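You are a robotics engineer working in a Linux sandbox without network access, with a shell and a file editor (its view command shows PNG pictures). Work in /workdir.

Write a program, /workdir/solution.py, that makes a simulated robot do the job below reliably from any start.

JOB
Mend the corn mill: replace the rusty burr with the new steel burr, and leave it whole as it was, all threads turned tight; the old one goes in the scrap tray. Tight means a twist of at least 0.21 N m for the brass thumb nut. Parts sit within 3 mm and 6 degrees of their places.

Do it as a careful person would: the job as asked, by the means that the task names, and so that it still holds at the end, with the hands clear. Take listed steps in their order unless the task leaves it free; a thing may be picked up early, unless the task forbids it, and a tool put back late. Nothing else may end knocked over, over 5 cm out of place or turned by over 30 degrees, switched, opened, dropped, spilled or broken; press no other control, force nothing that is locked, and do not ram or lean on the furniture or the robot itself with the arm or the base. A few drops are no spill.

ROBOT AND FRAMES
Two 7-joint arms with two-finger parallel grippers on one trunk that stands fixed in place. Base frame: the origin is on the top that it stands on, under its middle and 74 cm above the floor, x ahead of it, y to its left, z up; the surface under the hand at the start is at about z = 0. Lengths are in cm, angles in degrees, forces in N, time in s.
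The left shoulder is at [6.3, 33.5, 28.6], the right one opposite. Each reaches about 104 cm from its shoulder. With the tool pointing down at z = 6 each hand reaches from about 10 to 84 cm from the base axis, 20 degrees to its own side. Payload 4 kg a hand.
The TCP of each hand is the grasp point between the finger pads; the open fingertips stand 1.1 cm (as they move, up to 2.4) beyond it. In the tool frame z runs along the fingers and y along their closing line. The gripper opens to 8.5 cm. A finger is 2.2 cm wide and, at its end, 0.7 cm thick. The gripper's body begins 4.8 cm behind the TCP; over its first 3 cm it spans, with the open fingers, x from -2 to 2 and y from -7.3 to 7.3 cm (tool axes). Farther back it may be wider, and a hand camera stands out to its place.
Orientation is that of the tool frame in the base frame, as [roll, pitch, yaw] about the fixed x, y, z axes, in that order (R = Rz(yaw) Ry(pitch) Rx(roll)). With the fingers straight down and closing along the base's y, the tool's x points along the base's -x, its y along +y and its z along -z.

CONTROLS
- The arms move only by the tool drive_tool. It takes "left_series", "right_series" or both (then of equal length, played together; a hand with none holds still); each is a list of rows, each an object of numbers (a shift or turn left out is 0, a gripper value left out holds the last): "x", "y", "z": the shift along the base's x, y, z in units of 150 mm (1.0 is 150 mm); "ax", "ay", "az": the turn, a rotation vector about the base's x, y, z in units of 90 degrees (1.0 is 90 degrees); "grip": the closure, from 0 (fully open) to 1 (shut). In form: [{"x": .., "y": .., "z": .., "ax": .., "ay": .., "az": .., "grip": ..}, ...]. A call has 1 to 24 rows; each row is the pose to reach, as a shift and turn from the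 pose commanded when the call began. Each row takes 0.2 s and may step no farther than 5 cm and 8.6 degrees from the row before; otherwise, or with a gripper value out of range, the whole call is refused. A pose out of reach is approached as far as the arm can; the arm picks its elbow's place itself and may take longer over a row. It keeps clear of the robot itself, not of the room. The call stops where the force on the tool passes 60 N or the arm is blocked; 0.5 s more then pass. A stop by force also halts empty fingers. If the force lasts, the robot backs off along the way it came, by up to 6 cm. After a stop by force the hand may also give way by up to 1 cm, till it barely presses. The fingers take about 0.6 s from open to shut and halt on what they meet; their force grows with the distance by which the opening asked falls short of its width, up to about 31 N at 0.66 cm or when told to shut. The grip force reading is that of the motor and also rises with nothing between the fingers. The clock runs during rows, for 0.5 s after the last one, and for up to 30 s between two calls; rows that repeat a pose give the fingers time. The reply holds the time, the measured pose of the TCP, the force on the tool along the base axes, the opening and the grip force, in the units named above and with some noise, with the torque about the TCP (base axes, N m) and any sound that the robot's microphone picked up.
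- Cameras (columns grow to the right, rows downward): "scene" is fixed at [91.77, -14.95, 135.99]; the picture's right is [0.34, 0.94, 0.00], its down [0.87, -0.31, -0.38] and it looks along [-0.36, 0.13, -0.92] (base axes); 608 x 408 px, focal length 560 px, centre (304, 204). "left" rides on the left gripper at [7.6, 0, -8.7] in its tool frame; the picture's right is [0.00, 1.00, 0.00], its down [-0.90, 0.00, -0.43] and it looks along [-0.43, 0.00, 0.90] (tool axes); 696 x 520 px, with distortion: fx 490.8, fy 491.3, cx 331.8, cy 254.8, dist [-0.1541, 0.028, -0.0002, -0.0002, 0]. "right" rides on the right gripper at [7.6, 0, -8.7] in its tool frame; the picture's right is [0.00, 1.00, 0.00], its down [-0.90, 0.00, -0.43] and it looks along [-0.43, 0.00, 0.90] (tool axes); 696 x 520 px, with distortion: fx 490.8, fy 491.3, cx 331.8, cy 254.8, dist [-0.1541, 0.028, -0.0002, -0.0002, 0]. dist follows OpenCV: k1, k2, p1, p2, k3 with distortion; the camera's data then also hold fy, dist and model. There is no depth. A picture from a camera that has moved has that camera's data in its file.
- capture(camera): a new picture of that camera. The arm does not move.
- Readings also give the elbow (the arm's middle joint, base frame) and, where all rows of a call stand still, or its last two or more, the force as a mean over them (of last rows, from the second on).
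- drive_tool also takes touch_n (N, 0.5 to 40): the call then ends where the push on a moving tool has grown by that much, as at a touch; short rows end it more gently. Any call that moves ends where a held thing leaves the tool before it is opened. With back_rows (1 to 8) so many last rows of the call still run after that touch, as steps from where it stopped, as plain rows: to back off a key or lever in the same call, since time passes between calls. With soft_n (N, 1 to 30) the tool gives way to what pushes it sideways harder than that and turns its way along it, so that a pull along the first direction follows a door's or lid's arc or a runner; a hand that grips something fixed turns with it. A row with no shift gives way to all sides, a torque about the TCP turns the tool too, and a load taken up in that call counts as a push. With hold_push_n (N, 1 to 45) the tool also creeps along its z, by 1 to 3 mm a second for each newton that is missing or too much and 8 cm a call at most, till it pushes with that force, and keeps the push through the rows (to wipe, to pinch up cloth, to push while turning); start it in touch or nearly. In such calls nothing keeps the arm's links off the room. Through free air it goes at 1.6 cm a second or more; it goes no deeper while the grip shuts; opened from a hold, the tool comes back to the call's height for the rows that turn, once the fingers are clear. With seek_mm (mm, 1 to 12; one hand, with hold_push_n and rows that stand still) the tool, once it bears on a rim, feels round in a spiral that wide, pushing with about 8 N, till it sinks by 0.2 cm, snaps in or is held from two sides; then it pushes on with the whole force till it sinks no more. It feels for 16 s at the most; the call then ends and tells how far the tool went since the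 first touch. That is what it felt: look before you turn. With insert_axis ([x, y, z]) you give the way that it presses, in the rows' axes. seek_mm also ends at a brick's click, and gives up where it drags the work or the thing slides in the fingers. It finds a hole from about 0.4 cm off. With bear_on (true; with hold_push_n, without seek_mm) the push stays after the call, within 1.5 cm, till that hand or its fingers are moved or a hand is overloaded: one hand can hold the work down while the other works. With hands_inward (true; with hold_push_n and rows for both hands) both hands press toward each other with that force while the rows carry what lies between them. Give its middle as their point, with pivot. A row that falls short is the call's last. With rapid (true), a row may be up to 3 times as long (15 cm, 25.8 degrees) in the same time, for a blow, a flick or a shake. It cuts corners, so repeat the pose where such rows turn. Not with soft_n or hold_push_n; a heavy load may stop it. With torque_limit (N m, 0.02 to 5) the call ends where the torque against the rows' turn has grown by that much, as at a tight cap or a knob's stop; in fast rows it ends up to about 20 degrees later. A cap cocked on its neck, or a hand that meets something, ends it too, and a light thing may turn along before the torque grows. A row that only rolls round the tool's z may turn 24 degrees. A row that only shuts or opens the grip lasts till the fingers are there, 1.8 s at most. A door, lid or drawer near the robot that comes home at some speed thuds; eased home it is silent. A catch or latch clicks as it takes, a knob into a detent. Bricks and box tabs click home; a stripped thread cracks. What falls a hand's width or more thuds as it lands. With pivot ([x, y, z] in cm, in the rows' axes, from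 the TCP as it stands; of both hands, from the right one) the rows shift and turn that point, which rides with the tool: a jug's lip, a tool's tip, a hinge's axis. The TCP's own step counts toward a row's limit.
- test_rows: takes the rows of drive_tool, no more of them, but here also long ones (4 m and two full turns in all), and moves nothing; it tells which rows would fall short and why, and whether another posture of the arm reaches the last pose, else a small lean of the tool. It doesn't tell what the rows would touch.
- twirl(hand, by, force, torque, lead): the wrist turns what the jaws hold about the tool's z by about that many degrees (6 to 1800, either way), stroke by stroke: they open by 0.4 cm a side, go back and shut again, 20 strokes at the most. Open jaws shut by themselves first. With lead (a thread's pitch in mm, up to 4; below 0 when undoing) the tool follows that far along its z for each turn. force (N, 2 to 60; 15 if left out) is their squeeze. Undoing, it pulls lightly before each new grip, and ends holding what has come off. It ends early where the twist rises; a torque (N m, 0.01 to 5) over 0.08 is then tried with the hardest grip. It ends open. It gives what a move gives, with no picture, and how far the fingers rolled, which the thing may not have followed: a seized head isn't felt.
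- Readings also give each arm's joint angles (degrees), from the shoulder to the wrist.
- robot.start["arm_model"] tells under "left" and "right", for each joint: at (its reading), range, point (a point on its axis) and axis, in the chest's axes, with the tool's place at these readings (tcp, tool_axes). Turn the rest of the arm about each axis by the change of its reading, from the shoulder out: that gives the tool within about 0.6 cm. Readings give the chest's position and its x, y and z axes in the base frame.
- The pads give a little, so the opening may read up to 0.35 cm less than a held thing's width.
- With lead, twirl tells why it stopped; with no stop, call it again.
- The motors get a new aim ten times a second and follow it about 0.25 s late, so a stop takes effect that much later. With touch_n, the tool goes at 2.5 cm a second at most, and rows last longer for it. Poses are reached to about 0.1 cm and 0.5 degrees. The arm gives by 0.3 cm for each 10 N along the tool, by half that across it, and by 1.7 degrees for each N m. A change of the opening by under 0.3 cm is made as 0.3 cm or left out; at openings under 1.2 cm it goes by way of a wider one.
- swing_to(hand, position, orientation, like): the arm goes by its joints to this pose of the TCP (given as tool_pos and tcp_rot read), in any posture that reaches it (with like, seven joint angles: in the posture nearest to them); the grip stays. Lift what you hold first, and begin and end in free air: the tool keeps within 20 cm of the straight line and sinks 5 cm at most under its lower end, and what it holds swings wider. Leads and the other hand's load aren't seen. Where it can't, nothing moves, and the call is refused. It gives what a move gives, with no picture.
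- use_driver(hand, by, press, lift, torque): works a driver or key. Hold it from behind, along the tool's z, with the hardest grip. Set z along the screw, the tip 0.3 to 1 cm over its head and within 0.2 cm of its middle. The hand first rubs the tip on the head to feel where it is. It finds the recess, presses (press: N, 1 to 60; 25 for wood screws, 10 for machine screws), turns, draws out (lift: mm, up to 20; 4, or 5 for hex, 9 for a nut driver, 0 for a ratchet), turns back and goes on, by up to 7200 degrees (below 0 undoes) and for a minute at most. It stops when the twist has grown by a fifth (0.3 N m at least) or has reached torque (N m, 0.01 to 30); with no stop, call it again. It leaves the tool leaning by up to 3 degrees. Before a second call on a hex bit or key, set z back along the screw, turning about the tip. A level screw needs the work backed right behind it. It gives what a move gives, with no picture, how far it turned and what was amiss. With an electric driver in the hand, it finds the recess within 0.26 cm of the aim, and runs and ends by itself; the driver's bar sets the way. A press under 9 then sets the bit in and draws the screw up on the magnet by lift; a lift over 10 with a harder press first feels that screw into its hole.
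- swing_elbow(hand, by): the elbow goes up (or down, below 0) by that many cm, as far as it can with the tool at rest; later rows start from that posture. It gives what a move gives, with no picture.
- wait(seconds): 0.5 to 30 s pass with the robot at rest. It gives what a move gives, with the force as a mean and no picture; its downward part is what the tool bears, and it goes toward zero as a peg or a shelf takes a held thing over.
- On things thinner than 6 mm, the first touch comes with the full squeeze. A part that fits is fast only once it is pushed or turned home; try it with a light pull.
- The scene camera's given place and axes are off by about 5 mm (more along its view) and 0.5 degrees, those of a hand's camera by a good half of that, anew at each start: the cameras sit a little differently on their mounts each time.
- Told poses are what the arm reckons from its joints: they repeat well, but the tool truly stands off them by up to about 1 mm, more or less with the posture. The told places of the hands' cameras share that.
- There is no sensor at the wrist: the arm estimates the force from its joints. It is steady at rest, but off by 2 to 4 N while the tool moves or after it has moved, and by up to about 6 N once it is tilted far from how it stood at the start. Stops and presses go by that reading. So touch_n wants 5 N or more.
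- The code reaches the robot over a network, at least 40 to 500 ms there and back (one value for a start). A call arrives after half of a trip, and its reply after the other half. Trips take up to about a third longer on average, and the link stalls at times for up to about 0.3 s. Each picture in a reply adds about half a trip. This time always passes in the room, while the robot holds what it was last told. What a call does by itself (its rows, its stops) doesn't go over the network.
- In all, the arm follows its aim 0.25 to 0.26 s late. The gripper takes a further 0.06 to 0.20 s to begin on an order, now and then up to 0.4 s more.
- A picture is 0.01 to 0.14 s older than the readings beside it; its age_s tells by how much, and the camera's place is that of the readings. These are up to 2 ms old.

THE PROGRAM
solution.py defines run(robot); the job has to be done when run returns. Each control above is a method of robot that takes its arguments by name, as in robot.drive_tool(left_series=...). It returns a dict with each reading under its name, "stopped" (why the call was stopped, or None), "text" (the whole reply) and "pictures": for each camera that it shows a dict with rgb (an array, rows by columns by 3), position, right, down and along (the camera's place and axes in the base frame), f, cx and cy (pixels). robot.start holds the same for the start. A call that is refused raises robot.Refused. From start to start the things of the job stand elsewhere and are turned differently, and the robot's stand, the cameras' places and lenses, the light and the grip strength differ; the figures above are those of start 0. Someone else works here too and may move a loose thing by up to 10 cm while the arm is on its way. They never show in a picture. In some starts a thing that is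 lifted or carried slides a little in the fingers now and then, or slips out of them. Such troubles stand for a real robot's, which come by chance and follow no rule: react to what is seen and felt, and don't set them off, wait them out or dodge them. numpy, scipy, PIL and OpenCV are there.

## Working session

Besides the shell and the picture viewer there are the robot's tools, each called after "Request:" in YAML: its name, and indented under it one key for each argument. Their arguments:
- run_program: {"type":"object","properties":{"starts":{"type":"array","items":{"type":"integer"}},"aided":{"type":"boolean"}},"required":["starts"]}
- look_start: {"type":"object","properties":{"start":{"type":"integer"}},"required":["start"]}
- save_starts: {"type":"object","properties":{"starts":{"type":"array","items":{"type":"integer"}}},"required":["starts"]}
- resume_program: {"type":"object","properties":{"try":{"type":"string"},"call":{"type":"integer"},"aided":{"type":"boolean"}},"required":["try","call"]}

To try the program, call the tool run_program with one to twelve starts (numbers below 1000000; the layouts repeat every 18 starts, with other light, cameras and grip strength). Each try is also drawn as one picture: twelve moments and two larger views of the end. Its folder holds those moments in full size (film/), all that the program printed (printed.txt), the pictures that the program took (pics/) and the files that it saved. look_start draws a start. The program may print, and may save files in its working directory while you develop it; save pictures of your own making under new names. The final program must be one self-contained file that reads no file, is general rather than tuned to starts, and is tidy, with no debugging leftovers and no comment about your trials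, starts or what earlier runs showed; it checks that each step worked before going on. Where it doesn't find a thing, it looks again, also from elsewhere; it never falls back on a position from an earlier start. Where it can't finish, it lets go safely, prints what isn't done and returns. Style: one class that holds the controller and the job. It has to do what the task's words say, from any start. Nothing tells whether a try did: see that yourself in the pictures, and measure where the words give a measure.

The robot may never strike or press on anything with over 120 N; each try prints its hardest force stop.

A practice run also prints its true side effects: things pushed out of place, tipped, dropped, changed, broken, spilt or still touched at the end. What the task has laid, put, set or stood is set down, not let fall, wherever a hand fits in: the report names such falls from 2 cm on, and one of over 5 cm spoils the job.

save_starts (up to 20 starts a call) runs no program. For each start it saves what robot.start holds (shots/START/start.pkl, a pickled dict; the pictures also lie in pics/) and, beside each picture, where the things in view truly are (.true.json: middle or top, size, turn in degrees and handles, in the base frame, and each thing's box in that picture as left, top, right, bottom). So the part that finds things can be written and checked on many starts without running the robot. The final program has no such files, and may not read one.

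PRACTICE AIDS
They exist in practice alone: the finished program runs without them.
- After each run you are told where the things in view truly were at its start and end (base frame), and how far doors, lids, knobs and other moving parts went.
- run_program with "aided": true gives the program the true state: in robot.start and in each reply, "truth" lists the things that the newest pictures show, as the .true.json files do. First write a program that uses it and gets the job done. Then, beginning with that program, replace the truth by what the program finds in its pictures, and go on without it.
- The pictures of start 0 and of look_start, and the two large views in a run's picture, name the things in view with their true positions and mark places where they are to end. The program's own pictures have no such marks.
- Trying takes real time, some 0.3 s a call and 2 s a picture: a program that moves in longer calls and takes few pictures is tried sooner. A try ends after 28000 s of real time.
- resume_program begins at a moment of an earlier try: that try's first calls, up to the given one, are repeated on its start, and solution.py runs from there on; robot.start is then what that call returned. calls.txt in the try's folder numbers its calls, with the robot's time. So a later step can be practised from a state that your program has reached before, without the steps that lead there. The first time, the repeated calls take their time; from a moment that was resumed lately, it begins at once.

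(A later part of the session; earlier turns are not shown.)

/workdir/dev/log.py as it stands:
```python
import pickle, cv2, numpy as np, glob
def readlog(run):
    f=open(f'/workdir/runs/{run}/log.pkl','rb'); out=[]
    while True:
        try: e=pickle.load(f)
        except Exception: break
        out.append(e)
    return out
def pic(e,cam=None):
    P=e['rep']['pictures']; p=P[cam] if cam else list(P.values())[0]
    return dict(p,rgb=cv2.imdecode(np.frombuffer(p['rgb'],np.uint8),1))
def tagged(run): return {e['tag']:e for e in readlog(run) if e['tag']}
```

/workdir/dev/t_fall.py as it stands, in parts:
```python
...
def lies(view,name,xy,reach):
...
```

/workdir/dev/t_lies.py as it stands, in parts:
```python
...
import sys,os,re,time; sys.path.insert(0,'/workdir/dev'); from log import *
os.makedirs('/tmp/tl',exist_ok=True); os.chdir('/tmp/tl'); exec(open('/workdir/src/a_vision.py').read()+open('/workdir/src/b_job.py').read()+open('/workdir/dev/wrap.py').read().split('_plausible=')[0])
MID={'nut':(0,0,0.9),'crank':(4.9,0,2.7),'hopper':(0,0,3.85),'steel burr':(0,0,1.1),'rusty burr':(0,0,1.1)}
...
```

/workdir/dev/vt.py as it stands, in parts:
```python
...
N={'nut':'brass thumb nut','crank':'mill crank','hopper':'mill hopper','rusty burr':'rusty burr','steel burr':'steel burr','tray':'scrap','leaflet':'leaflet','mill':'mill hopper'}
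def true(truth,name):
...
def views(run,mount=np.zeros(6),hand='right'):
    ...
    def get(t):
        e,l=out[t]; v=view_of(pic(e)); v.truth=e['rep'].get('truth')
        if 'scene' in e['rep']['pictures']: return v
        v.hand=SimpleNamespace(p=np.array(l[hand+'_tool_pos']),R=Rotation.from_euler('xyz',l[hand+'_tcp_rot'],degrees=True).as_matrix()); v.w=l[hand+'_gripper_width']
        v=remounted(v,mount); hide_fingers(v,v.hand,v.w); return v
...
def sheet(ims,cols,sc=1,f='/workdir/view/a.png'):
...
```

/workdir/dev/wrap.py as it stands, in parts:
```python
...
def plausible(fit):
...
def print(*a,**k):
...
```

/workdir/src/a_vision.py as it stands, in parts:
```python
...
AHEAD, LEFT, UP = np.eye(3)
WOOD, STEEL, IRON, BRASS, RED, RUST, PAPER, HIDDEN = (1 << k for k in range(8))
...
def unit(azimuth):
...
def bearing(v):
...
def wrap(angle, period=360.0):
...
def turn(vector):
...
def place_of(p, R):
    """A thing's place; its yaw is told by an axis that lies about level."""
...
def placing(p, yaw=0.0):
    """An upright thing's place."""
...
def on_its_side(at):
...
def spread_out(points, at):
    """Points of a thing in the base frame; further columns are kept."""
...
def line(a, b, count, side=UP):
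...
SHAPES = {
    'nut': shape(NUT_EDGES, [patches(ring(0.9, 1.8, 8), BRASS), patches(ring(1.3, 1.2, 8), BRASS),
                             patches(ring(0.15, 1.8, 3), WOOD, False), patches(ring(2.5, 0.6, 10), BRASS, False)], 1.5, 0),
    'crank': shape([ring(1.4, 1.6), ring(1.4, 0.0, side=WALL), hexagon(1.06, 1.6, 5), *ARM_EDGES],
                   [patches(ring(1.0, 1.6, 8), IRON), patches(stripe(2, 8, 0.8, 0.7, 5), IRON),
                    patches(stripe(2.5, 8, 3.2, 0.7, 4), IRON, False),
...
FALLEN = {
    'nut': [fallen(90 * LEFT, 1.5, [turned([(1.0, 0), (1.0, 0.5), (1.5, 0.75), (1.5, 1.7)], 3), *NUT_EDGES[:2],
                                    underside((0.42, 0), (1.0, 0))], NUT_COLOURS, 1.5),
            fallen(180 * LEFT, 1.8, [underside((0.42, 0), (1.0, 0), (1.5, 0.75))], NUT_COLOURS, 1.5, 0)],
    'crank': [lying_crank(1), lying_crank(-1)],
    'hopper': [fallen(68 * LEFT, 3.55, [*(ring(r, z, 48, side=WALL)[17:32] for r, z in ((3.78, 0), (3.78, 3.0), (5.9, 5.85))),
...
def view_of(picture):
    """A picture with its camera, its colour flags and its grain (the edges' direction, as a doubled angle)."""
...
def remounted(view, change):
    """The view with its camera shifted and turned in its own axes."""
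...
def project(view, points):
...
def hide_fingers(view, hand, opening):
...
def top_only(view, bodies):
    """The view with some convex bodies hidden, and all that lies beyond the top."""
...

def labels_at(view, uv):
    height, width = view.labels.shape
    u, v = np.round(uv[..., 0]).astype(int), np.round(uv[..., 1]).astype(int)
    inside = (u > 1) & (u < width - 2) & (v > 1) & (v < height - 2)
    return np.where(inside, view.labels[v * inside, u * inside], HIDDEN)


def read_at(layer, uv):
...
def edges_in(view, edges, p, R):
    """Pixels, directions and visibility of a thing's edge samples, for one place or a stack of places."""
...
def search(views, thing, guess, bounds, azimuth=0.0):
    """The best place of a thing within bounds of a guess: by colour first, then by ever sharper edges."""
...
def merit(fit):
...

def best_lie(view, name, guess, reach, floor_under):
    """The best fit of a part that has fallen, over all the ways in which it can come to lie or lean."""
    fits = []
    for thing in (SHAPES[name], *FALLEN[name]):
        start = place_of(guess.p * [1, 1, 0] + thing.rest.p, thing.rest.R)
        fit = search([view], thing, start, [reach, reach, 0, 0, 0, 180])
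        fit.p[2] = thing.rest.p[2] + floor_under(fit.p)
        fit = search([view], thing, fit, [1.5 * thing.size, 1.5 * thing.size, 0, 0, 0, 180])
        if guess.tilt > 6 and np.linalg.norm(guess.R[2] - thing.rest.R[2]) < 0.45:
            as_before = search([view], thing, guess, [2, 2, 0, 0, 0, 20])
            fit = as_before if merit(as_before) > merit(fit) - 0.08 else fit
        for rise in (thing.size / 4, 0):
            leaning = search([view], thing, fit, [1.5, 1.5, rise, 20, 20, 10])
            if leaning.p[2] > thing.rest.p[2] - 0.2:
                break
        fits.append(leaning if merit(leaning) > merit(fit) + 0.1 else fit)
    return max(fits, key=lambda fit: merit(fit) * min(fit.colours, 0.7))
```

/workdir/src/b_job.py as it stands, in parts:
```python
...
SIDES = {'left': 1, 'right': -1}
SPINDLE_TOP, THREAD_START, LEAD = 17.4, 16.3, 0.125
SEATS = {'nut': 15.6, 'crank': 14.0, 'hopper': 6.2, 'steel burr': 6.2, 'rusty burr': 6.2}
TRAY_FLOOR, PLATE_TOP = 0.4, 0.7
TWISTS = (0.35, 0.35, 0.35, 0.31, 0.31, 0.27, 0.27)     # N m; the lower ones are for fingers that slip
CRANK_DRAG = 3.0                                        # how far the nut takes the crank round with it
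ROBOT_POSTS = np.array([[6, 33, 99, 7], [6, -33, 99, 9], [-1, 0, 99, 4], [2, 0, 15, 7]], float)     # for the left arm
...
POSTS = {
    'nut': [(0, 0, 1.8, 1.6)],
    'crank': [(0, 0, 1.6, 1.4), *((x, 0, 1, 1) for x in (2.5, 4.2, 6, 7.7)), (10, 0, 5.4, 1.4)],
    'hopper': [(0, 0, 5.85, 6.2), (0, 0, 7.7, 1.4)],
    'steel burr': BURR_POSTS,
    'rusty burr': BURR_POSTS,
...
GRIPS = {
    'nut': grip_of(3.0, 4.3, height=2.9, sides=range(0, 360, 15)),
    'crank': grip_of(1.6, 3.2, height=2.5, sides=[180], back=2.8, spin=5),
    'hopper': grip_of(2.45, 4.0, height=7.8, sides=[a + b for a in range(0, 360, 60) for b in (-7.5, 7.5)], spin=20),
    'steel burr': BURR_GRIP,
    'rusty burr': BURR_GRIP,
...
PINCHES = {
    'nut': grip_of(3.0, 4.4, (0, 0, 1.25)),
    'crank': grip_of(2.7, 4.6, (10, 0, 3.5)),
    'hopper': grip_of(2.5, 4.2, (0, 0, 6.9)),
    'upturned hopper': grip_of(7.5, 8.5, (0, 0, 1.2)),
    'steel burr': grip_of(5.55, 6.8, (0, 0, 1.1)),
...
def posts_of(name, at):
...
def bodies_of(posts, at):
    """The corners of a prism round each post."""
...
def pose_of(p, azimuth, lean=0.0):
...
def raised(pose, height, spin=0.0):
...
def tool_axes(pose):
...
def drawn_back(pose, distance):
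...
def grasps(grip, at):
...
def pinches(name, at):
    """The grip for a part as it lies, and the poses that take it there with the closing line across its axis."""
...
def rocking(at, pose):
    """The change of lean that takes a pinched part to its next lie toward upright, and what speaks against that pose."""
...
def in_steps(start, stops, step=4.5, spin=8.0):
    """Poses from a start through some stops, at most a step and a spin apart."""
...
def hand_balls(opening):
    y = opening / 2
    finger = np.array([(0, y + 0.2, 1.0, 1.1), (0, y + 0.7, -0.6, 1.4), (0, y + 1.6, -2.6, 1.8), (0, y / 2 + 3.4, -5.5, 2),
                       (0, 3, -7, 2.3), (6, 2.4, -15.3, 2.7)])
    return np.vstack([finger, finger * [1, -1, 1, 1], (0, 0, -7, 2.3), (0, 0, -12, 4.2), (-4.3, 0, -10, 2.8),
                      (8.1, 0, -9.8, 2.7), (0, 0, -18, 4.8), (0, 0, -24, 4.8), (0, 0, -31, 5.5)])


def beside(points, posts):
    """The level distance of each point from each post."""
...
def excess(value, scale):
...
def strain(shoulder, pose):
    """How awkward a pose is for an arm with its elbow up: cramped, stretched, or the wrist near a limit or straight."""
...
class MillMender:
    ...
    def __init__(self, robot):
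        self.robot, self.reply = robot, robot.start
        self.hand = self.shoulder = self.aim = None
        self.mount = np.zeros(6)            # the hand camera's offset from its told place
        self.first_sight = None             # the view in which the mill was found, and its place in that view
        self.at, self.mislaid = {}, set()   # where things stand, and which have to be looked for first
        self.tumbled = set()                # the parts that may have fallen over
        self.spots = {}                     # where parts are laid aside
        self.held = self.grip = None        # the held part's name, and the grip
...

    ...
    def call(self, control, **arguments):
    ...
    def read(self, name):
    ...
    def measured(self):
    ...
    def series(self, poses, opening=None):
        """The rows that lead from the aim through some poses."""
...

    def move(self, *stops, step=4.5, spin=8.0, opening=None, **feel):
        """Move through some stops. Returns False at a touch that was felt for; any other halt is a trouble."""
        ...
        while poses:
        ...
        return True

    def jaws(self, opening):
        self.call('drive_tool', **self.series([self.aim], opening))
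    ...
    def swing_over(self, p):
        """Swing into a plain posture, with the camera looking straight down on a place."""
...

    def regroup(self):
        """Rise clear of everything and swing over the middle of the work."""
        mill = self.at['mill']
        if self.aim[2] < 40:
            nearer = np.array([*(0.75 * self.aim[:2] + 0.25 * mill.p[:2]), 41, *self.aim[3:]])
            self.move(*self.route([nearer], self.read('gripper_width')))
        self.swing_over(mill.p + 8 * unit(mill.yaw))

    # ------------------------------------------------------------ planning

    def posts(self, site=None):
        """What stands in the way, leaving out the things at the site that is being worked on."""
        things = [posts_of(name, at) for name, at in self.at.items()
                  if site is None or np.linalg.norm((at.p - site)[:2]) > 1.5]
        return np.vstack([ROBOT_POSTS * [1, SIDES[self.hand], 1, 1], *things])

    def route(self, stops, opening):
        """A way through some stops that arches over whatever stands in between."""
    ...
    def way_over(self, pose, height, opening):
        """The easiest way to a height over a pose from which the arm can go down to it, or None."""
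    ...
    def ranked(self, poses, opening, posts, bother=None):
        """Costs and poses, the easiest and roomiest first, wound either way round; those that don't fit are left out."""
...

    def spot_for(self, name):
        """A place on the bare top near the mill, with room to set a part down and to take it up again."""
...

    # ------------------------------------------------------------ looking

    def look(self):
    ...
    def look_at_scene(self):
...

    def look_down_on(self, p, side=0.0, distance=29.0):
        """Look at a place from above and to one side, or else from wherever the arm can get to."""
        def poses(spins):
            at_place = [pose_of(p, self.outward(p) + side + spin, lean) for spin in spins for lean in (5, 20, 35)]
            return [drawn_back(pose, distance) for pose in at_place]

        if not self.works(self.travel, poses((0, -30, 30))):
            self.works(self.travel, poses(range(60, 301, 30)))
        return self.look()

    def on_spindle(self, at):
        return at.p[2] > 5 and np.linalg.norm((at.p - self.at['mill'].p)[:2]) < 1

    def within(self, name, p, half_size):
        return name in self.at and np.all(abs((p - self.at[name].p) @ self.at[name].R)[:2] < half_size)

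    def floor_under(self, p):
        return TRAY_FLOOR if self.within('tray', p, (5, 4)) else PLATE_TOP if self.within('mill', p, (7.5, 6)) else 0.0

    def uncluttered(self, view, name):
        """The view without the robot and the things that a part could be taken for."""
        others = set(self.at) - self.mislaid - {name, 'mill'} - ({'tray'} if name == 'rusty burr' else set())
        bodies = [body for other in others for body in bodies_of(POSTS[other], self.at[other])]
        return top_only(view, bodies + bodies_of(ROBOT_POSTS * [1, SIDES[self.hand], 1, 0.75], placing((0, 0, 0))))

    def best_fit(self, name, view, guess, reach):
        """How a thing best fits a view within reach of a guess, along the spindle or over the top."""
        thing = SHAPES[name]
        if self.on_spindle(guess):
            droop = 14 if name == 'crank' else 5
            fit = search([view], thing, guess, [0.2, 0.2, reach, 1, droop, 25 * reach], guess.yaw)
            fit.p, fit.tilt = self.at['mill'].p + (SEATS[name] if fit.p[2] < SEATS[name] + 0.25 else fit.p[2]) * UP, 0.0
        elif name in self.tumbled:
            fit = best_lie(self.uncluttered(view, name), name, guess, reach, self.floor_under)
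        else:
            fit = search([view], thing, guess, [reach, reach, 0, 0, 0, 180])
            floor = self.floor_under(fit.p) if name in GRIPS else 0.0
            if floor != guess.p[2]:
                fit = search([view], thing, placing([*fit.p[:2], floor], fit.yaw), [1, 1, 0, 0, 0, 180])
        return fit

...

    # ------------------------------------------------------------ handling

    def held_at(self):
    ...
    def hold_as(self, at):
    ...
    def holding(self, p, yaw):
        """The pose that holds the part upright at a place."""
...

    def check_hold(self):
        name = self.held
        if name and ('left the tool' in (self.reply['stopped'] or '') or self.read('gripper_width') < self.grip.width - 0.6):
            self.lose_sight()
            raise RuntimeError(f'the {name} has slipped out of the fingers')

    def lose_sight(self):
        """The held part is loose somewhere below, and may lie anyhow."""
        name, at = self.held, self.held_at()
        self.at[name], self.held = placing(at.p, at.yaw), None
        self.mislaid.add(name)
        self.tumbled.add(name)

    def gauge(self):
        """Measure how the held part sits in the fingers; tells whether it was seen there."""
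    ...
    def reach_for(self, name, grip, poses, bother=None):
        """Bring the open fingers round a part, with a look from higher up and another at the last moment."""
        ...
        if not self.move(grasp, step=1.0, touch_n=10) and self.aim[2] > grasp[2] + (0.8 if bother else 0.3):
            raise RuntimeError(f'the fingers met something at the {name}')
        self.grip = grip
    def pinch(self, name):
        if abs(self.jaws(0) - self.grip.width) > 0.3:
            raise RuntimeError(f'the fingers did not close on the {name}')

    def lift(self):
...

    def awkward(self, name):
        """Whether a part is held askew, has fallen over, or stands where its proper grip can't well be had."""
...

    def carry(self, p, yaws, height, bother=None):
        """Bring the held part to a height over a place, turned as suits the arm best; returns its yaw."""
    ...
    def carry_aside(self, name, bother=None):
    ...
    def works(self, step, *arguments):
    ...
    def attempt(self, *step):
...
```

```bash
cd /workdir/dev; cat x_drop.py | head -40; python - <<'E'
from vt import *
import glob,os
for d in sorted(glob.glob('/workdir/runs/012_start*')):
    run=os.path.basename(d); L=readlog(run); last={}; M=None
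    for e in L:
        T=e['rep'].get('truth') or []
        if M is None and true(T,'mill') is not None: M=true(T,'mill').p
        for t in T:
            if t['name'] in (N['nut'],N['crank']) and M is not None:
                c=np.array(t['centre'])-M
                if np.hypot(*c[:2])<8 and 5<c[2]<16 and last.get(t['name'])!=t['centre']: print(run,e['n'],t['name'],c.round(1),t['tilt'])
                last[t['name']]=t['centre']
E
```

```text
# ---- experiment: drop each part on purpose and photograph it
import os as _os
_NUM=int(_os.getcwd().rsplit('start',1)[-1]) if 'start' in _os.getcwd() else int(_os.environ.get('S',0))
_S.drop=None
_series=MillMender.series
def _series2(self,poses,opening=None):
    out=_series(self,poses,opening)
    if _S.drop is not None and _sys._getframe(1).f_code.co_name=='move' and 'carry' in _stack():
        rows=out[f'{self.hand}_series']; k=min(_S.drop,len(rows)-1); _S.drop=None
        for r in rows[k:]: r['grip']=float(1-(PARTS[self.held].width+0.8)/8.53)
        del rows[k+5:]; _say('   DROP',self.held,'row',k,_r(poses[k]))
        self.held=None; self.call('drive_tool',**out); self.aim=self.measured(); raise RuntimeError('dropped')
    return out
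MillMender.series=_series2
def _photo(J,name):
    mill=J.at['mill']; J.works(J.recover); J.jaws(8.5)
    vs=[J.look_down_on(mill.p+5*UP,s) for s in (70,-70)]; J.look_at_scene()
    t=[x for x in _S.truth or [] if x['name']==_N[name]]; _say('   TRUE',name,t,'mill',_r(mill.p),round(mill.yaw))
    if t: p=np.array(t[0]['centre'])
    else:
        fs=[search([v],SHAPES[name],placing(mill.p),[25,25,0,0,0,180]) for v in vs]; p=max(fs,key=lambda f:f.colours+f.edges).p
    _say('   AT',name,_r((p-mill.p)@mill.R))
    if np.linalg.norm((p-mill.p)[:2])>5 and p[2]>-5: J.at['junk '+name]=placing(p*[1,1,0]); POSTS['junk '+name]=[(0,0,{'hopper':12,'crank':5.5}.get(name,3),{'hopper':7,'crank':6}.get(name,2.5))]
    if p[2]>-5:
        for s in (0,80,-80):
            poses=[pose_of(p,J.outward(p)+s+a,l) for a in(0,-25,25) for l in(0,15,30)]
            if J.works(J.travel,[q-np.pad(13*tool_axes(q)[:,2],(0,3)) for q in poses]): J.look()
    return p
def run(robot):
    _S.job=J=MillMender(_Log(robot)); rng=np.random.default_rng(_NUM)
    for step in (J.find_mill,J.measure_mill,J.make_room,J.undo_nut): J.attempt(step)
    for name,k in (('nut',_NUM%4),('crank',rng.integers(0,4)),('hopper',rng.integers(0,4)),('rusty burr',rng.integers(0,4)),('steel burr',rng.integers(1,6))):
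        _S.drop=k
        J.works(*((J.scrap,) if name=='rusty burr' else (J.install,name) if name=='steel burr' else (J.lay_aside,name)))
        if _S.drop is not None or J.held: _say('   NOT DROPPED',name); break
        p=_photo(J,name)
        if name=='crank' and p[2]>8 or name=='hopper' and p[2]>8:
            J.at[name]=placing(J.at['mill'].p+PARTS[name].seat*UP,J.at['mill'].yaw); J.mislaid.add(name)
            if p[2]<PARTS[name].seat or not J.works(J.lay_aside,name): break
012_start39 50 brass thumb nut [-2.5 -0.9 10.6] 5
012_start39 73 brass thumb nut [-2.5 -1.  10.6] 5
012_start39 95 brass thumb nut [-2.5 -0.9 10.6] 6
012_start45 50 brass thumb nut [0.1 2.1 9.9] 90
012_start46 51 brass thumb nut [ 1.2 -1.8 10. ] 90
012_start46 94 brass thumb nut [ 1.3 -1.8  9.9] 90
012_start46 96 brass thumb nut [ 1.5 -1.6  9.9] 90
012_start46 118 brass thumb nut [ 1.1 -1.3  9.9] 90
```

```bash
cd /workdir/dev; python - <<'E'
from vt import *
for run in('012_start39','012_start45','012_start46'):
    print(run)
    for e in readlog(run):
        if e['rep'].get('pictures') and e['n']>45: print(e['n'],e['tag'][-28:],[(t['centre'],t['tilt']) for t in e['rep'].get('truth') or [] if t['name'] in(N['nut'],)],[(t['centre']) for t in e['rep'].get('truth') or [] if t['name'] in(N['hopper'],)],end=' | ') if e['n']<125 else 0
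    print()
E
```

```text
012_start39
54 look_down_on [([39.9, -3.7, 10.6], 5)] [[42.5, -2.8, 10.0]] | 56 look_down_on [([39.9, -3.7, 10.6], 5)] [[42.5, -2.8, 10.0]] | 57 look_at_scene [([39.9, -3.7, 10.6], 5)] [[42.5, -2.8, 10.0]] | 59  [([39.9, -3.7, 10.6], 5)] [[42.5, -2.8, 10.0]] | 61  [([39.9, -3.7, 10.6], 5)] [[42.5, -2.8, 10.0]] | 63  [([39.9, -3.7, 10.6], 5)] [[42.5, -2.8, 10.0]] | 65 take.reach_for.confirm:crank [([39.9, -3.7, 10.6], 5)] [[42.5, -2.8, 10.0]] | 67 take.reach_for.confirm:crank [([39.9, -3.7, 10.6], 5)] [[42.5, -2.8, 10.0]] | 71 lay_aside.take.gauge:crank [([39.9, -3.7, 10.6], 5)] [[42.5, -2.8, 10.0]] | 78 look_down_on [([39.9, -3.8, 10.6], 5)] [[42.4, -2.9, 10.0]] | 80 look_down_on [([39.9, -3.8, 10.6], 5)] [[42.4, -2.9, 10.0]] | 81 look_at_scene [([39.9, -3.8, 10.6], 5)] [[42.4, -2.9, 10.0]] | 83  [([39.9, -3.8, 10.6], 5)] [[42.4, -2.9, 10.0]] | 85  [([39.9, -3.8, 10.6], 5)] [[42.4, -2.9, 10.0]] | 88  [([39.9, -3.8, 10.6], 5)] [[42.4, -2.9, 10.0]] | 90 ake.reach_for.confirm:hopper [([39.9, -3.8, 10.6], 5)] [[42.4, -2.9, 10.0]] | 92 ake.reach_for.confirm:hopper [([39.9, -3.8, 10.6], 5)] [[42.4, -2.9, 10.0]] | 96 lay_aside.take.gauge:hopper [([39.9, -3.7, 10.6], 6)] [[42.4, -2.8, 10.0]] | 102 look_down_on [([22.4, -21.5, 1.6], 90)] [[28.0, -30.3, 1.7]] | 104 look_down_on [([22.4, -21.5, 1.6], 90)] [[28.0, -30.3, 1.7]] | 105 look_at_scene [([22.4, -21.5, 1.6], 90)] [[28.0, -30.3, 1.7]] | 107  [([22.4, -21.5, 1.6], 90)] [[28.0, -30.3, 1.7]] | 109  [([22.4, -21.5, 1.6], 90)] [[28.0, -30.3, 1.7]] | 111  [([22.4, -21.5, 1.6], 90)] [[28.0, -30.3, 1.7]] | 113 reach_for.confirm:rusty_burr [([22.4, -21.5, 1.6], 90)] [[28.0, -30.3, 1.7]] | 115 reach_for.confirm:rusty_burr [([22.4, -21.5, 1.6], 90)] [[28.0, -30.3, 1.7]] | 119 scrap.take.gauge:rusty_burr [([22.4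, -21.5, 1.6], 90)] [[28.0, -30.3, 1.7]] | 
012_start45
54 look_down_on [([43.1, -24.9, 9.9], 90)] [[43.0, -27.1, 10.0]] | 56 look_down_on [([43.1, -24.9, 9.9], 90)] [[43.0, -27.1, 10.0]] | 57 look_at_scene [([43.1, -24.9, 9.9], 90)] [[43.0, -27.1, 10.0]] | 59  [([43.1, -24.9, 9.9], 90)] [[43.0, -27.1, 10.0]] | 61  [([43.1, -24.9, 9.9], 90)] [[43.0, -27.1, 10.0]] | 63  [([43.1, -24.9, 9.9], 90)] [[43.0, -27.1, 10.0]] | 66 take.reach_for.confirm:crank [([43.1, -24.9, 9.9], 90)] [[43.0, -27.1, 10.0]] | 
012_start46
55 look_down_on [([18.2, -18.8, 10.0], 90)] [[17.0, -17.0, 10.0]] | 57 look_down_on [([18.2, -18.8, 10.0], 90)] [[17.0, -17.0, 10.0]] | 58 look_at_scene [([18.2, -18.8, 10.0], 90)] [[17.0, -17.0, 10.0]] | 60  [([18.2, -18.8, 10.0], 90)] [[17.0, -17.0, 10.0]] | 62  [([18.2, -18.8, 10.0], 90)] [[17.0, -17.0, 10.0]] | 64  [([18.2, -18.8, 10.0], 90)] [[17.0, -17.0, 10.0]] | 66 take.reach_for.confirm:crank [([18.2, -18.8, 10.0], 90)] [[17.0, -17.0, 10.0]] | 68 take.reach_for.confirm:crank [([18.2, -18.8, 10.0], 90)] [[17.0, -17.0, 10.0]] | 72 lay_aside.take.gauge:crank [([18.2, -18.8, 10.0], 90)] [[17.0, -17.0, 10.0]] | 78 look_down_on [([18.2, -18.8, 10.0], 90)] [[17.0, -17.0, 10.0]] | 80 look_down_on [([18.2, -18.8, 10.0], 90)] [[17.0, -17.0, 10.0]] | 81 look_at_scene [([18.2, -18.8, 10.0], 90)] [[17.0, -17.0, 10.0]] | 83  [([18.2, -18.8, 10.0], 90)] [[17.0, -17.0, 10.0]] | 85  [([18.2, -18.8, 10.0], 90)] [[17.0, -17.0, 10.0]] | 87  [([18.2, -18.8, 10.0], 90)] [[17.0, -17.0, 10.0]] | 89 ake.reach_for.confirm:hopper [([18.2, -18.8, 10.0], 90)] [[17.0, -17.0, 10.0]] | 91 ake.reach_for.confirm:hopper [([18.2, -18.8, 10.0], 90)] [[17.0, -17.0, 10.0]] | 95 lay_aside.take.gauge:hopper [([18.3, -18.8, 9.9], 90)] [[17.1, -17.0, 10.0]] | 101 look_down_on [([18.5, -18.6, 9.9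], 90)] [[3.5, -22.0, 5.0]] | 103 look_down_on [([18.5, -18.6, 9.9], 90)] [[3.5, -22.0, 5.0]] | 104 look_at_scene [([18.5, -18.6, 9.9], 90)] [[3.5, -22.0, 5.0]] | 106  [([18.5, -18.6, 9.9], 90)] [[3.5, -22.0, 5.0]] | 108  [([18.5, -18.6, 9.9], 90)] [[3.5, -22.0, 5.0]] | 110  [([18.5, -18.6, 9.9], 90)] [[3.5, -22.0, 5.0]] | 113 reach_for.confirm:rusty_burr [([18.5, -18.6, 9.9], 90)] [[3.5, -22.0, 5.0]] | 115 reach_for.confirm:rusty_burr [([18.5, -18.6, 9.9], 90)] [[3.5, -22.0, 5.0]] | 119 scrap.take.gauge:rusty_burr [([18.1, -18.3, 9.9], 90)] [[3.5, -22.0, 5.0]] | 
```

```bash
cd /workdir; cp -r src src_013; python - <<'E'
def sub(s,a,b,new):
    i=s.index(a); j=s.index(b,i) if b else len(s)
    return s[:i]+new+s[j:]
def rep(s,a,b):
    assert s.count(a)==1,(a,s.count(a)); return s.replace(a,b)
s=open('src/a_vision.py').read()
s=sub(s,'def best_lie(',None,'''def lie_of(name, at):
    """The shape that goes with the way in which a thing lies."""
    return min((SHAPES[name], *FALLEN.get(name, ())), key=lambda thing: np.linalg.norm(thing.rest.R[2] - at.R[2]))


def best_lie(view, name, p, reach, floor_under):
    """The best fit of a part that has fallen near a place, over all the ways in which it can come to lie or lean."""
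    fits = []
    for thing in (SHAPES[name], *FALLEN[name]):
        start = place_of([*p[:2], thing.rest.p[2] + floor_under(p)], thing.rest.R)
        fit = search([view], thing, start, [reach, reach, 0, 0, 0, 180])
        fit.p[2] = thing.rest.p[2] + floor_under(fit.p)
        fit = search([view], thing, fit, [1.5 * thing.size, 1.5 * thing.size, 0, 0, 0, 180])
        for rise in (thing.size / 4, 0):
            leaning = search([view], thing, fit, [1.5, 1.5, rise, 20, 20, 10])
            if leaning.p[2] > thing.rest.p[2] - 0.2:
                break
        fits.append(leaning if merit(leaning) > merit(fit) + 0.1 else fit)
    return max(fits, key=lambda fit: merit(fit) * min(fit.colours, 0.7))
''')
s=rep(s,'def labels_at(view, uv):','''def without_glare(view):
    """The view with no white glare counted as brass."""
    return SimpleNamespace(**dict(vars(view), labels=view.labels - (view.labels & BRASS) * (view.labels & (STEEL | PAPER) > 0)))


def labels_at(view, uv):''')
open('src/a_vision.py','w').write(s)
E
cd dev; cat > t_cradle.py <<'E'
from vt import *
ims=[]
for run,ns in(('012_start39',(54,56,59,61,63,78,80,83)),('012_start45',(54,56,59,61,63)),('012_start46',(55,57,60,62,64,101,103,106,108,110)),('013_start56',(91,)),('013_start53',(75,)),('013_start52',(88,)),('012_start45',(3,6,10))):
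    L=readlog(run); last=None; M=None
    for e in L:
        if 't' in e['rep']: last=e['rep']
        T=e['rep'].get('truth') or []
        if M is None and true(T,'mill') is not None: M=true(T,'mill').p
        if e['n'] in ns and e['rep'].get('pictures'):
            hand=list(e['rep']['pictures'])[0]; v=remounted(view_of(pic(e)),e['mount'])
            hide_fingers(v,SimpleNamespace(p=np.array(last[hand+'_tool_pos']),R=Rotation.from_euler('xyz',last[hand+'_tcp_rot'],degrees=True).as_matrix()),last[hand+'_gripper_width'])
            v=without_glare(v); t=[x for x in T if x['name']==N['nut']]; o=f"{run} {e['n']} true {np.round(t[0]['centre']-M,1) if t else ''} {t[0]['tilt'] if t else ''}"
            best=None
            for h in(9.65,8.4):
                f=best_lie(v,'nut',M,3,lambda p:h); o+=f" | {(f.p+f.R@[0,0,.9]-M).round(1)} t{f.tilt:.0f} e{f.edges:.2f} c{f.colours:.2f}"
                best=f if best is None or merit(f)>merit(best) else best
            print(o); im=pic(e)['rgb'].copy(); uv,_,seen=edges_in(v,lie_of('nut',best).edges,best.p,best.R)
            for a in uv[seen]: cv2.circle(im,tuple(map(int,a*8)),5,(0,255,0),-1,cv2.LINE_AA,3)
            c=project(v,M+10*UP); r=6.5*490/np.linalg.norm(M+10*UP-v.p); k=250/(2*r)
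            ims.append(cv2.warpAffine(im,np.array([[k,0,125-k*c[0]],[0,k,125-k*c[1]]]),(250,250),flags=cv2.INTER_CUBIC))
sheet(ims,6)
E
python t_cradle.py
```

```text
012_start39 54 true [-2.5 -0.9 10.6] 5 | [-2.5 -0.9 10.6] t0 e0.77 c0.94 | [-2.6 -0.7  9.3] t0 e0.73 c0.94
012_start39 56 true [-2.5 -0.9 10.6] 5 | [-2.4 -0.9 10.6] t0 e0.72 c1.00 | [-2.3 -1.   9.3] t0 e0.68 c1.00
012_start39 59 true [-2.5 -0.9 10.6] 5 | [-2.4 -0.9 10.6] t0 e0.79 c1.00 | [-2.3 -0.9  9.3] t0 e0.60 c1.00
012_start39 61 true [-2.5 -0.9 10.6] 5 | [-2.5 -1.  10.6] t0 e0.82 c1.00 | [-2.4 -1.6  9.4] t170 e0.54 c1.00
012_start39 63 true [-2.5 -0.9 10.6] 5 | [-2.5 -0.9 10.6] t0 e0.62 c0.62 | [-3.  -0.9  9.3] t0 e0.44 c0.62
012_start39 78 true [-2.5 -1.  10.6] 5 | [-2.6 -1.  10.6] t0 e0.72 c1.00 | [-2.6 -0.8  9.3] t0 e0.75 c1.00
012_start39 80 true [-2.5 -1.  10.6] 5 | [-2.5 -1.  10.6] t0 e0.72 c1.00 | [-2.4 -1.   9.3] t0 e0.71 c1.00
012_start39 83 true [-2.5 -1.  10.6] 5 | [ 0.   0.  10.6] t0 e0.00 c0.00 | [0.  0.  9.3] t0 e0.00 c0.00
012_start45 54 true [0.1 2.1 9.9] 90 | [-0.3  1.9 11.2] t90 e0.27 c0.50 | [-0.2  2.3  9.9] t90 e0.29 c0.50
012_start45 56 true [0.1 2.1 9.9] 90 | [-0.1  2.1 11.2] t90 e0.66 c1.00 | [0.1 2.1 9.9] t90 e0.63 c1.00
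012_start45 59 true [0.1 2.1 9.9] 90 | [ 0.2  2.1 11.2] t90 e0.54 c1.00 | [0.  2.1 9.9] t90 e0.63 c1.00
012_start45 61 true [0.1 2.1 9.9] 90 | [ 0.2  2.5 11.2] t90 e0.39 c1.00 | [0.  2.1 9.9] t90 e0.45 c1.00
012_start45 63 true [0.1 2.1 9.9] 90 | [ 0.6  2.4 11.2] t90 e0.21 c0.71 | [0.  2.6 9.9] t90 e0.24 c0.79
012_start46 55 true [ 1.2 -1.8 10. ] 90 | [ 0.3 -2.4 11.2] t90 e0.29 c0.64 | [ 0.9 -2.5  9.9] t90 e0.23 c0.71
012_start46 57 true [ 1.2 -1.8 10. ] 90 | [ 1.4 -1.7 11.2] t90 e0.44 c0.57 | [ 1.4 -1.9  9.9] t90 e0.42 c0.71
012_start46 60 true [ 1.2 -1.8 10. ] 90 | [ 1.2 -1.9 11.2] t84 e0.55 c1.00 | [ 1.3 -2.   9.9] t90 e0.54 c1.00
012_start46 62 true [ 1.2 -1.8 10. ] 90 | [ 1.7 -2.1 11.2] t90 e0.44 c0.94 | [ 1.3 -2.   9.9] t90 e0.53 c0.94
012_start46 64 true [ 1.2 -1.8 10. ] 90 | [ 1.2 -1.9 11.2] t90 e0.48 c0.86 | [ 1.3 -1.9  9.9] t90 e0.61 c0.93
012_start46 101 true [ 1.5 -1.6  9.9] 90 | [ 0.6 -1.8 11.2] t90 e0.18 c1.00 | [ 1.3 -1.9  9.9] t90 e0.23 c1.00
012_start46 103 true [ 1.5 -1.6  9.9] 90 | [ 1.7 -1.5 11.2] t90 e0.51 c1.00 | [ 1.7 -1.7  9.9] t90 e0.48 c1.00
012_start46 106 true [ 1.5 -1.6  9.9] 90 | [-4.2 -0.  10.6] t0 e0.34 c0.00 | [-3.8 -0.2  9.3] t0 e0.31 c0.00
012_start46 108 true [ 1.5 -1.6  9.9] 90 | [-0.7 -1.5 11.2] t90 e0.20 c0.43 | [-3.7  0.1  9.3] t0 e0.24 c0.00
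012_start46 110 true [ 1.5 -1.6  9.9] 90 | [-3.5 -0.2 10.6] t0 e0.25 c0.00 | [-3.   0.   9.3] t0 e0.20 c0.00
013_start56 91 true [-15.    2.9   0.9] 0 | [-2.3 -2.8 10.6] t0 e0.22 c0.00 | [-2.1 -2.3  9.3] t0 e0.28 c0.00
013_start53 75 true [-11.6  11.3   0.9] 0 | [ 0.3 -0.9 10.6] t0 e0.36 c0.00 | [ 0.5 -1.8  9.3] t0 e0.37 c0.00
013_start52 88 true [13.1 -4.8  0.9] 0 | [ 0.6 -0.8 10.6] t0 e0.32 c0.00 | [ 0.9 -1.   9.3] t0 e0.37 c0.00
012_start45 3 true [ 0.   0.  16.5] 0 | [-1.6  0.2 10.6] t0 e0.77 c1.00 | [-2.   0.1  9.3] t0 e0.73 c1.00
012_start45 6 true [ 0.   0.  16.5] 0 | [-0.  -1.3 11.2] t90 e0.23 c1.00 | [ 0.1 -1.7  9.9] t90 e0.26 c0.94
012_start45 10 true [ 0.   0.  16.5] 0 | [-1.2  2.8 10.6] t0 e0.44 c1.00 | [-1.5  3.4  9.3] t0 e0.48 c0.88
```

```bash
cd /workdir; python - <<'E'
def sub(s,a,b,new):
    i=s.index(a); j=s.index(b,i) if b else len(s)
    return s[:i]+new+s[j:]
def rep(s,a,b):
    assert s.count(a)==1,(a,s.count(a)); return s.replace(a,b)
s=open('src/b_job.py').read()
s=rep(s,"TRAY_FLOOR, PLATE_TOP = 0.4, 0.7\n","TRAY_FLOOR, PLATE_TOP = 0.4, 0.7\nCRADLES = {'hopper': 3.45, 'steel burr': 2.2, 'rusty burr': 2.2}      # the height at which a fallen nut lies on them\n")
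s=rep(s,"(0, 0, -18, 4.8), (0, 0, -24, 4.8), (0, 0, -31, 5.5)]","(0, 0, -18, 5), (0, 0, -24, 5.5), (0, 0, -31, 6.5)]")
s=rep(s,"        self.tumbled = set()                # the parts that may have fallen over\n",
 "        self.tumbled = set()                # the mislaid parts that may have fallen over\n        self.vain_searches = []             # a thing's name for each search that did not find it\n")
s=sub(s,"    def move(self, *stops","    def jaws(",'''    def move(self, *stops, step=4.5, spin=8.0, opening=None, may_halt=False, **feel):
        """Move through some stops. Returns False at a halt that was allowed or felt for; any other is a trouble."""
        poses = in_steps(self.aim, stops, step, spin)
        while poses:
            count = min(24, len(poses))
            while count > 1 and abs(poses[count - 1][3] - self.aim[3]) > 110 and np.any(poses[count - 1][4:] != self.aim[4:]):
                count -= 1
            stopped = self.call('drive_tool', **self.series(poses[:count], opening), **feel)['stopped']
            self.aim, poses = poses[count - 1], poses[count:]
            off = self.measured() - self.aim
            halted = stopped or np.linalg.norm(off[:3]) > 0.7 or np.linalg.norm(off[3:]) > 5
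            if halted:
                self.aim = self.measured()
            self.check_hold()
            if halted and not (feel or may_halt):
                raise RuntimeError(stopped or 'the arm fell short')
            if halted:
                return False
        return True

''')
s=sub(s,"    def regroup(self):","    # ------------------------------------------------------------ planning",'''    def regroup(self):
        """Rise clear of everything and swing over the middle of the work."""
        mill = self.at['mill']
        if self.aim[2] < 40:
            nearer = np.array([*(0.75 * self.aim[:2] + 0.25 * mill.p[:2]), 41, *self.aim[3:]])
            if not self.move(*self.route([nearer], self.read('gripper_width')), may_halt=True):
                self.move(raised(self.aim, 41 - self.aim[2]), may_halt=self.aim[2] > 21)
        self.swing_over(mill.p + 8 * unit(mill.yaw))

''')
s=sub(s,"    def posts(self, site=None):","    def route(",'''    def posts(self, site=None):
        """What stands in the way, leaving out the things at the site that is being worked on."""
        things = [posts_of(name, at) for name, at in self.at.items()
                  if site is None or np.linalg.norm((at.p - site)[:2]) > (3.5 if name == 'hopper' else 1.5)]
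        return np.vstack([ROBOT_POSTS * [1, SIDES[self.hand], 1, 1], *things])

''')
s=sub(s,"    def spot_for(self, name):","    # ------------------------------------------------------------ looking",'''    def free_places(self, name, posts):
        """Places on the bare top where a part has room, with what speaks against them."""
        mill, cells = self.at['mill'], self.table.cells
        room = np.minimum(self.table.room, beside(cells, posts).min(axis=2)).astype(np.float32)
        places = cells[::2, ::2].reshape(-1, 3)
        reach = np.linalg.norm((places - self.shoulder)[:, :2], axis=1)
        from_other_arm = np.linalg.norm((places - self.shoulder * [1, -1, 1])[:, :2], axis=1)
        effort = (np.linalg.norm(places - mill.p, axis=1) / 10 + excess(33 - reach, 3) + excess(reach - 64, 3)
                  + excess(21 - from_other_arm, 2))
        if 'steel burr' in self.at and name != 'steel burr':
            effort += excess(9 + POSTS[name][0][3] - np.linalg.norm(places - self.at['steel burr'].p, axis=1), 4)
        for spin in range(-150, 181, 30) if name == 'crank' else [0]:
            feet = spread_out(POSTS[name], placing((0, 0, 0), mill.yaw + spin))
            free = (read_at(room, (places[:, None] + feet[:, :3] - cells[0, 0])[..., :2]) - feet[:, 3]).min(axis=1)
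            costs = effort + excess(4.5 - free, 1.6) + abs(spin) / 150
            yield from ((costs[k], placing(places[k], mill.yaw + spin)) for k in np.argsort(costs)[:60] if free[k] > 1.2)

    def spot_for(self, name):
        """A place near the mill with room to set a part down, held as it is, and to take it up again."""
        if name in self.spots:
            return self.spots[name]
        grip, options = GRIPS[name], []
        posts = np.vstack([self.posts()] + [posts_of(other, at) for other, at in self.spots.items()])
        for cost, at in self.free_places(name, posts):
            puts = takes = self.ranked(grasps(grip, at)[::1 if name == 'crank' else 2], grip.opening + 1, posts)
            if self.held == name:
                yaws = [at.yaw] if name == 'crank' else range(0, 360, 30)
                puts = self.ranked([self.holding(at.p, yaw) for yaw in yaws], self.grip.opening + 1, posts)
            if takes and puts:
                options.append((cost + takes[0][0] + (self.held == name) * puts[0][0], at, puts[0][1]))
        options.sort(key=lambda option: option[0])
        while options:
            _, at, pose = options[0]
            if self.way_over(pose, 7, grip.opening):
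                self.spots[name] = at
                return at
            options = [other for other in options if np.linalg.norm((other[2] - pose) * [1, 1, 0, 0.1, 0, 0]) > 4]
        raise RuntimeError(f'there is no room for the {name}')

''')
s=sub(s,"    def look_down_on(self","    # ------------------------------------------------------------ handling",'''    def look_down_on(self, p, side=0.0, distance=29.0):
        """Look at a place from above and to one side, or else from wherever the arm can get to."""
        for spins in ((0, -30, 30), range(60, 301, 30)):
            poses = [pose_of(p, self.outward(p) + side + spin, lean) for spin in spins for lean in (5, 20, 35)]
            if self.works(self.travel, [drawn_back(pose, distance) for pose in poses], opening=None if self.held else 8.5):
                break
        return self.look()

    def on_spindle(self, at):
        return at.p[2] > 5 and at.R[2, 2] > 0.8 and np.linalg.norm((at.p - self.at['mill'].p)[:2]) < 1

    def in_hopper(self, at):
        """Whether the nut, at a place, lies in the hopper."""
        return 'hopper' in self.at and not self.on_spindle(at) and np.linalg.norm((at.p - self.at['hopper'].p)[:2]) < 3.5

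    def within(self, name, p, half_size):
        return name in self.at and np.all(abs((p - self.at[name].p) @ self.at[name].R)[:2] < half_size)

    def floor_under(self, p):
        return TRAY_FLOOR if self.within('tray', p, (5, 4)) else PLATE_TOP if self.within('mill', p, (7.5, 6)) else 0.0

    def spindle_fit(self, name, view, guess, reach):
        """How a part best fits a view along the spindle, within reach of a guess."""
        droop = 14 if name == 'crank' else 5
        fit = search([view], SHAPES[name], guess, [0.2, 0.2, reach, 1, droop, 25 * reach], guess.yaw)
        fit.p, fit.tilt = self.at['mill'].p + (SEATS[name] if fit.p[2] < SEATS[name] + 0.25 else fit.p[2]) * UP, 0.0
        return fit

    def top_fit(self, name, view, guess, reach):
        """How a thing best fits a view over the top, within reach of a guess and lying as that does."""
        thing = lie_of(name, guess)
        fit = search([view], thing, guess, [reach, reach, 0, 0, 0, 180])
        floor = self.floor_under(fit.p) if name in GRIPS else 0.0
        if not guess.tilt and floor != guess.p[2] < 1:
            fit = search([view], thing, placing([*fit.p[:2], floor], fit.yaw), [1, 1, 0, 0, 0, 180])
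        return fit

    def fallen_fit(self, name, view, p, reach, height):
        """How a part that may lie anyhow best fits a view: on a thing of some height, or else on the top."""
        if height:
            return best_lie(without_glare(view), name, p, reach, lambda _: height)
        others = set(self.at) - self.mislaid - {name, 'mill'} - ({'tray'} if name == 'rusty burr' else set())
        bodies = [body for other in others for body in bodies_of(POSTS[other], self.at[other])]
        bodies += bodies_of(ROBOT_POSTS * [1, SIDES[self.hand], 1, 0.75], placing((0, 0, 0)))
        return best_lie(top_only(view, bodies), name, p, reach, self.floor_under)

    def note(self, name, fit):
        """Note where a thing is, if it fits well enough."""
        if plausible(fit):
            self.at[name] = place_of(fit.p, fit.R) if fit.tilt > 6 else placing(fit.p, fit.yaw)
            self.mislaid.discard(name)
            self.tumbled.discard(name)
        return plausible(fit)

    def sight(self, name, view, guess, reach):
        return self.note(name, self.top_fit(name, view, guess, reach))

    def glimpse(self, name, view, p, reach, height=0.0):
        """Look for a thing round a place in a wide view. How a fallen part lies takes a second look from near by."""
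        if name not in self.tumbled:
            return self.sight(name, view, placing(p * [1, 1, 0]), reach)
        fit = self.fallen_fit(name, view, p, reach, height)
        if plausible(fit) or fit.colours > 0.7:
            middle = fit.p + fit.R @ PINCHES[name].point / 2
            near = self.fallen_fit(name, self.look_down_on(middle, distance=18), fit.p, min(reach, 10), height)
            return self.note(name, near) or fit.edges > 0.6 and self.note(name, fit)
        return False

    def spy_on_parts(self, name, view, last):
        """Look for a part along the spindle, and for a fallen nut on the parts that can catch it."""
        length = SPINDLE_TOP - SEATS[name] + 1
        guess = placing(self.at['mill'].p + (SPINDLE_TOP + 0.5 - length / 2) * UP, last.yaw)
        if np.linalg.norm((last.p - guess.p)[:2]) < 4 and self.note(name, self.spindle_fit(name, view, guess, length / 2)):
            return True
        cradles = [other for other in CRADLES if other in self.at and name == 'nut' and name in self.tumbled]
        return any(self.glimpse(name, view, self.at[other].p, 3, self.at[other].p[2] + CRADLES[other]) for other in cradles
                   if other == 'hopper' or self.on_spindle(self.at[other]))

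    def where(self, name):
        """Where a thing is. A mislaid one is looked for where it was last, from several sides, and then all round."""
        if name in self.at and name not in self.mislaid:
            return self.at[name]
        mill = self.at['mill']
        last = self.at.pop(name, None) or placing(mill.p + 15 * unit(mill.yaw))
        outlooks = [(last.p, side) for side in (0, 90, -90)]
        outlooks += [(mill.p + 22 * unit(mill.yaw + a), 0) for a in (0, 60, 180, 120)]
        try:
            for p, side in outlooks if self.vain_searches.count(name) < 2 else ():
                view = self.look_down_on(p * [1, 1, 0.5], side)
                if (name in SEATS and self.spy_on_parts(name, view, last) or self.glimpse(name, view, p, 25)
                        or side and self.glimpse(name, self.look_at_scene(), mill.p, 50)):
                    return self.at[name]
            self.vain_searches.append(name)
            raise self.doubt(name, f'the {name} is nowhere to be seen')
        finally:
            self.at.setdefault(name, last)

    def doubt(self, name, trouble):
        """A trouble after which a thing has to be looked for again, and may lie anyhow."""
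        self.mislaid.add(name)
        self.tumbled |= {name} & set(FALLEN)
        return RuntimeError(trouble)

    def confirm(self, name, leeway):
        """Look again at a thing. It is a trouble if it is gone, or has moved by more than the leeway."""
        before, view = self.at[name], self.look()
        if self.on_spindle(before):
            fit = self.spindle_fit(name, view, before, 0.8)
        else:
            unmoved = search([view], lie_of(name, before), before, [1.5, 1.5, 0, 0, 0, 30])
            unmoved.edges += 0.12 if before.tilt else 0.0
            fit = self.top_fit(name, view, before, 11)
            fit = unmoved if plausible(unmoved) and merit(unmoved) > merit(fit) - 0.15 else fit
        if not self.note(name, fit):
            raise self.doubt(name, f'the {name} is not where it was')
        at = self.at[name]
        period = 360 if on_its_side(at) else SHAPES[name].period
        spin = wrap(at.yaw - before.yaw, period) if period else 0.0
        at.yaw = before.yaw + spin
        at.R = at.R if at.tilt else turn(at.yaw * UP)
        if np.linalg.norm(at.p - before.p) > leeway or abs(spin) > 15 * leeway:
            raise RuntimeError(f'the {name} has moved')
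        return at

''')
s=sub(s,"    def check_hold(self):","    def gauge(self):",'''    def check_hold(self):
        if self.held and ('left the tool' in (self.reply['stopped'] or '') or self.read('gripper_width') < self.grip.width - 0.6):
            raise self.lose_hold(f'the {self.held} has slipped out of the fingers')

    def lose_hold(self, trouble=''):
        """The held part is loose somewhere below."""
        name, at = self.held, self.held_at()
        self.at[name], self.held = placing(at.p, at.yaw), None
        return self.doubt(name, trouble)

''')
s=rep(s,"            raise RuntimeError(f'the fingers met something at the {name}')","            raise self.doubt(name, f'the fingers met something at the {name}')")
s=rep(s,"            raise RuntimeError(f'the fingers did not close on the {name}')","            raise self.doubt(name, f'the fingers did not close on the {name}')")
s=sub(s,"    def awkward(self, name):","    def carry(self",'''    def reach_cost(self, at, grip, poses):
        """The cost of the handiest of some poses at a part that the arm can get to."""
        options = self.ranked(poses, grip.opening + 1, self.posts(at.p))[:10]
        return next((cost for cost, pose in options if self.way_over(pose, 7, grip.opening + 1)), np.inf)

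    def awkward(self, name):
        """Whether a part is held askew, has fallen over or onto another, or is better got out of a corner first."""
        if self.held:
            return self.grip is not GRIPS[name]
        at, grip = self.where(name), GRIPS[name]
        if self.on_spindle(at):
            return False
        if at.tilt or at.p[2] > 1:
            return True
        cost = 0.0 if self.at_its_spot(name) else self.reach_cost(at, grip, grasps(grip, at))
        return cost > 8 and self.reach_cost(at, *pinches(name, at)) < cost - 3

    def at_its_spot(self, name):
        return name in self.spots and np.linalg.norm(self.at[name].p - self.spots[name].p) < 1.5

    def pinch_as_it_lies(self, name):
        """Pick a part up so that the hand can rock it toward upright about the closing line."""
        lie = self.at[name]
        grip, poses = pinches(name, lie)
        if name == 'nut' and self.in_hopper(lie):
            outward = bearing(lie.p + lie.R @ grip.point - self.at['hopper'].p)
            poses = [pose for pose in poses if abs(pose[4]) < 20 and abs(wrap(pose[3] - outward, 180)) < 25]
        self.reach_for(name, grip, poses, bother=lambda pose: rocking(lie, pose)[1])
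        self.pinch(name)
        at = self.at.pop(name)
        rocked = self.aim + [0, 0, 0, 0, rocking(at, self.aim)[0], 0]
        frame = tool_axes(self.aim) @ tool_axes(rocked).T @ turn(at.yaw * UP)
        corners = np.vstack(bodies_of(POSTS[name][:1], at))
        middle = corners.mean(axis=0)
        self.hold_as(place_of(middle + ((corners - middle) @ frame[:, 2]).min() * frame[:, 2], frame))
        self.held = name
        self.spots.pop(name, None)
        self.lift()

    def free_nut(self):
        """Get at a nut that has fallen into the mill: the crank and the hopper come off."""
        if not (self.attempt(self.lay_aside, 'crank') and self.attempt(self.lay_aside, 'hopper')):
            raise RuntimeError('the nut is stuck in the mill')
        self.doubt('nut', '')

    def set_right(self, name):
        """See to it that a part stands upright with room round it; it is rocked by a quarter turn at a time."""
        if name == 'nut' and not self.held and self.in_hopper(self.where(name)) and self.on_spindle(self.at['hopper']):
            self.free_nut()
        for _ in range(5):
            if not self.awkward(name):
                return
            if not self.held:
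                self.pinch_as_it_lies(name)
            self.carry_aside(name, bother=lambda pose: strain(self.shoulder, pose * [1, 1, 1, 1, -1, 1]))
            self.move(raised(self.aim, -7), step=0.6, touch_n=7)
            self.lose_hold()
            self.jaws(self.grip.opening)
            self.move(drawn_back(self.aim, 4), raised(drawn_back(self.aim, 4), 4), step=2.0)
        raise RuntimeError(f'the {name} will not stand')

    def take(self, name):
        self.set_right(name)
        if self.held:
            return
        self.reach_for(name, GRIPS[name], grasps(GRIPS[name], self.at[name]))
        self.pinch(name)
        self.hold_as(self.at[name])
        self.hold.p[1], self.held = 0.0, name
        if not self.gauge():
            raise self.lose_hold(f'the {name} does not sit right in the fingers')
        del self.at[name]
        self.lift()

''')
open('src/b_job.py','w').write(s)
E
grep -n "lose_sight\|best_fit\|uncluttered" src/*.py dev/wrap.py dev/x_fall.py dev/t_*.py | cut -c1-120
```

```text
dev/x_fall.py:16:            self.call('drive_tool',**out); self.aim=self.measured(); self.lose_sight(); self.jaws(0); r
dev/t_lies.py:31:        f=J.best_fit(name,v,mill if h=='scene' else placing(c),50 if h=='scene' else 25)
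dev/t_lies.py:37:            im=v.image.astype(np.uint8); u=J.uncluttered(v,name); im[u.labels==HIDDEN]=im[u.labels==HID
```

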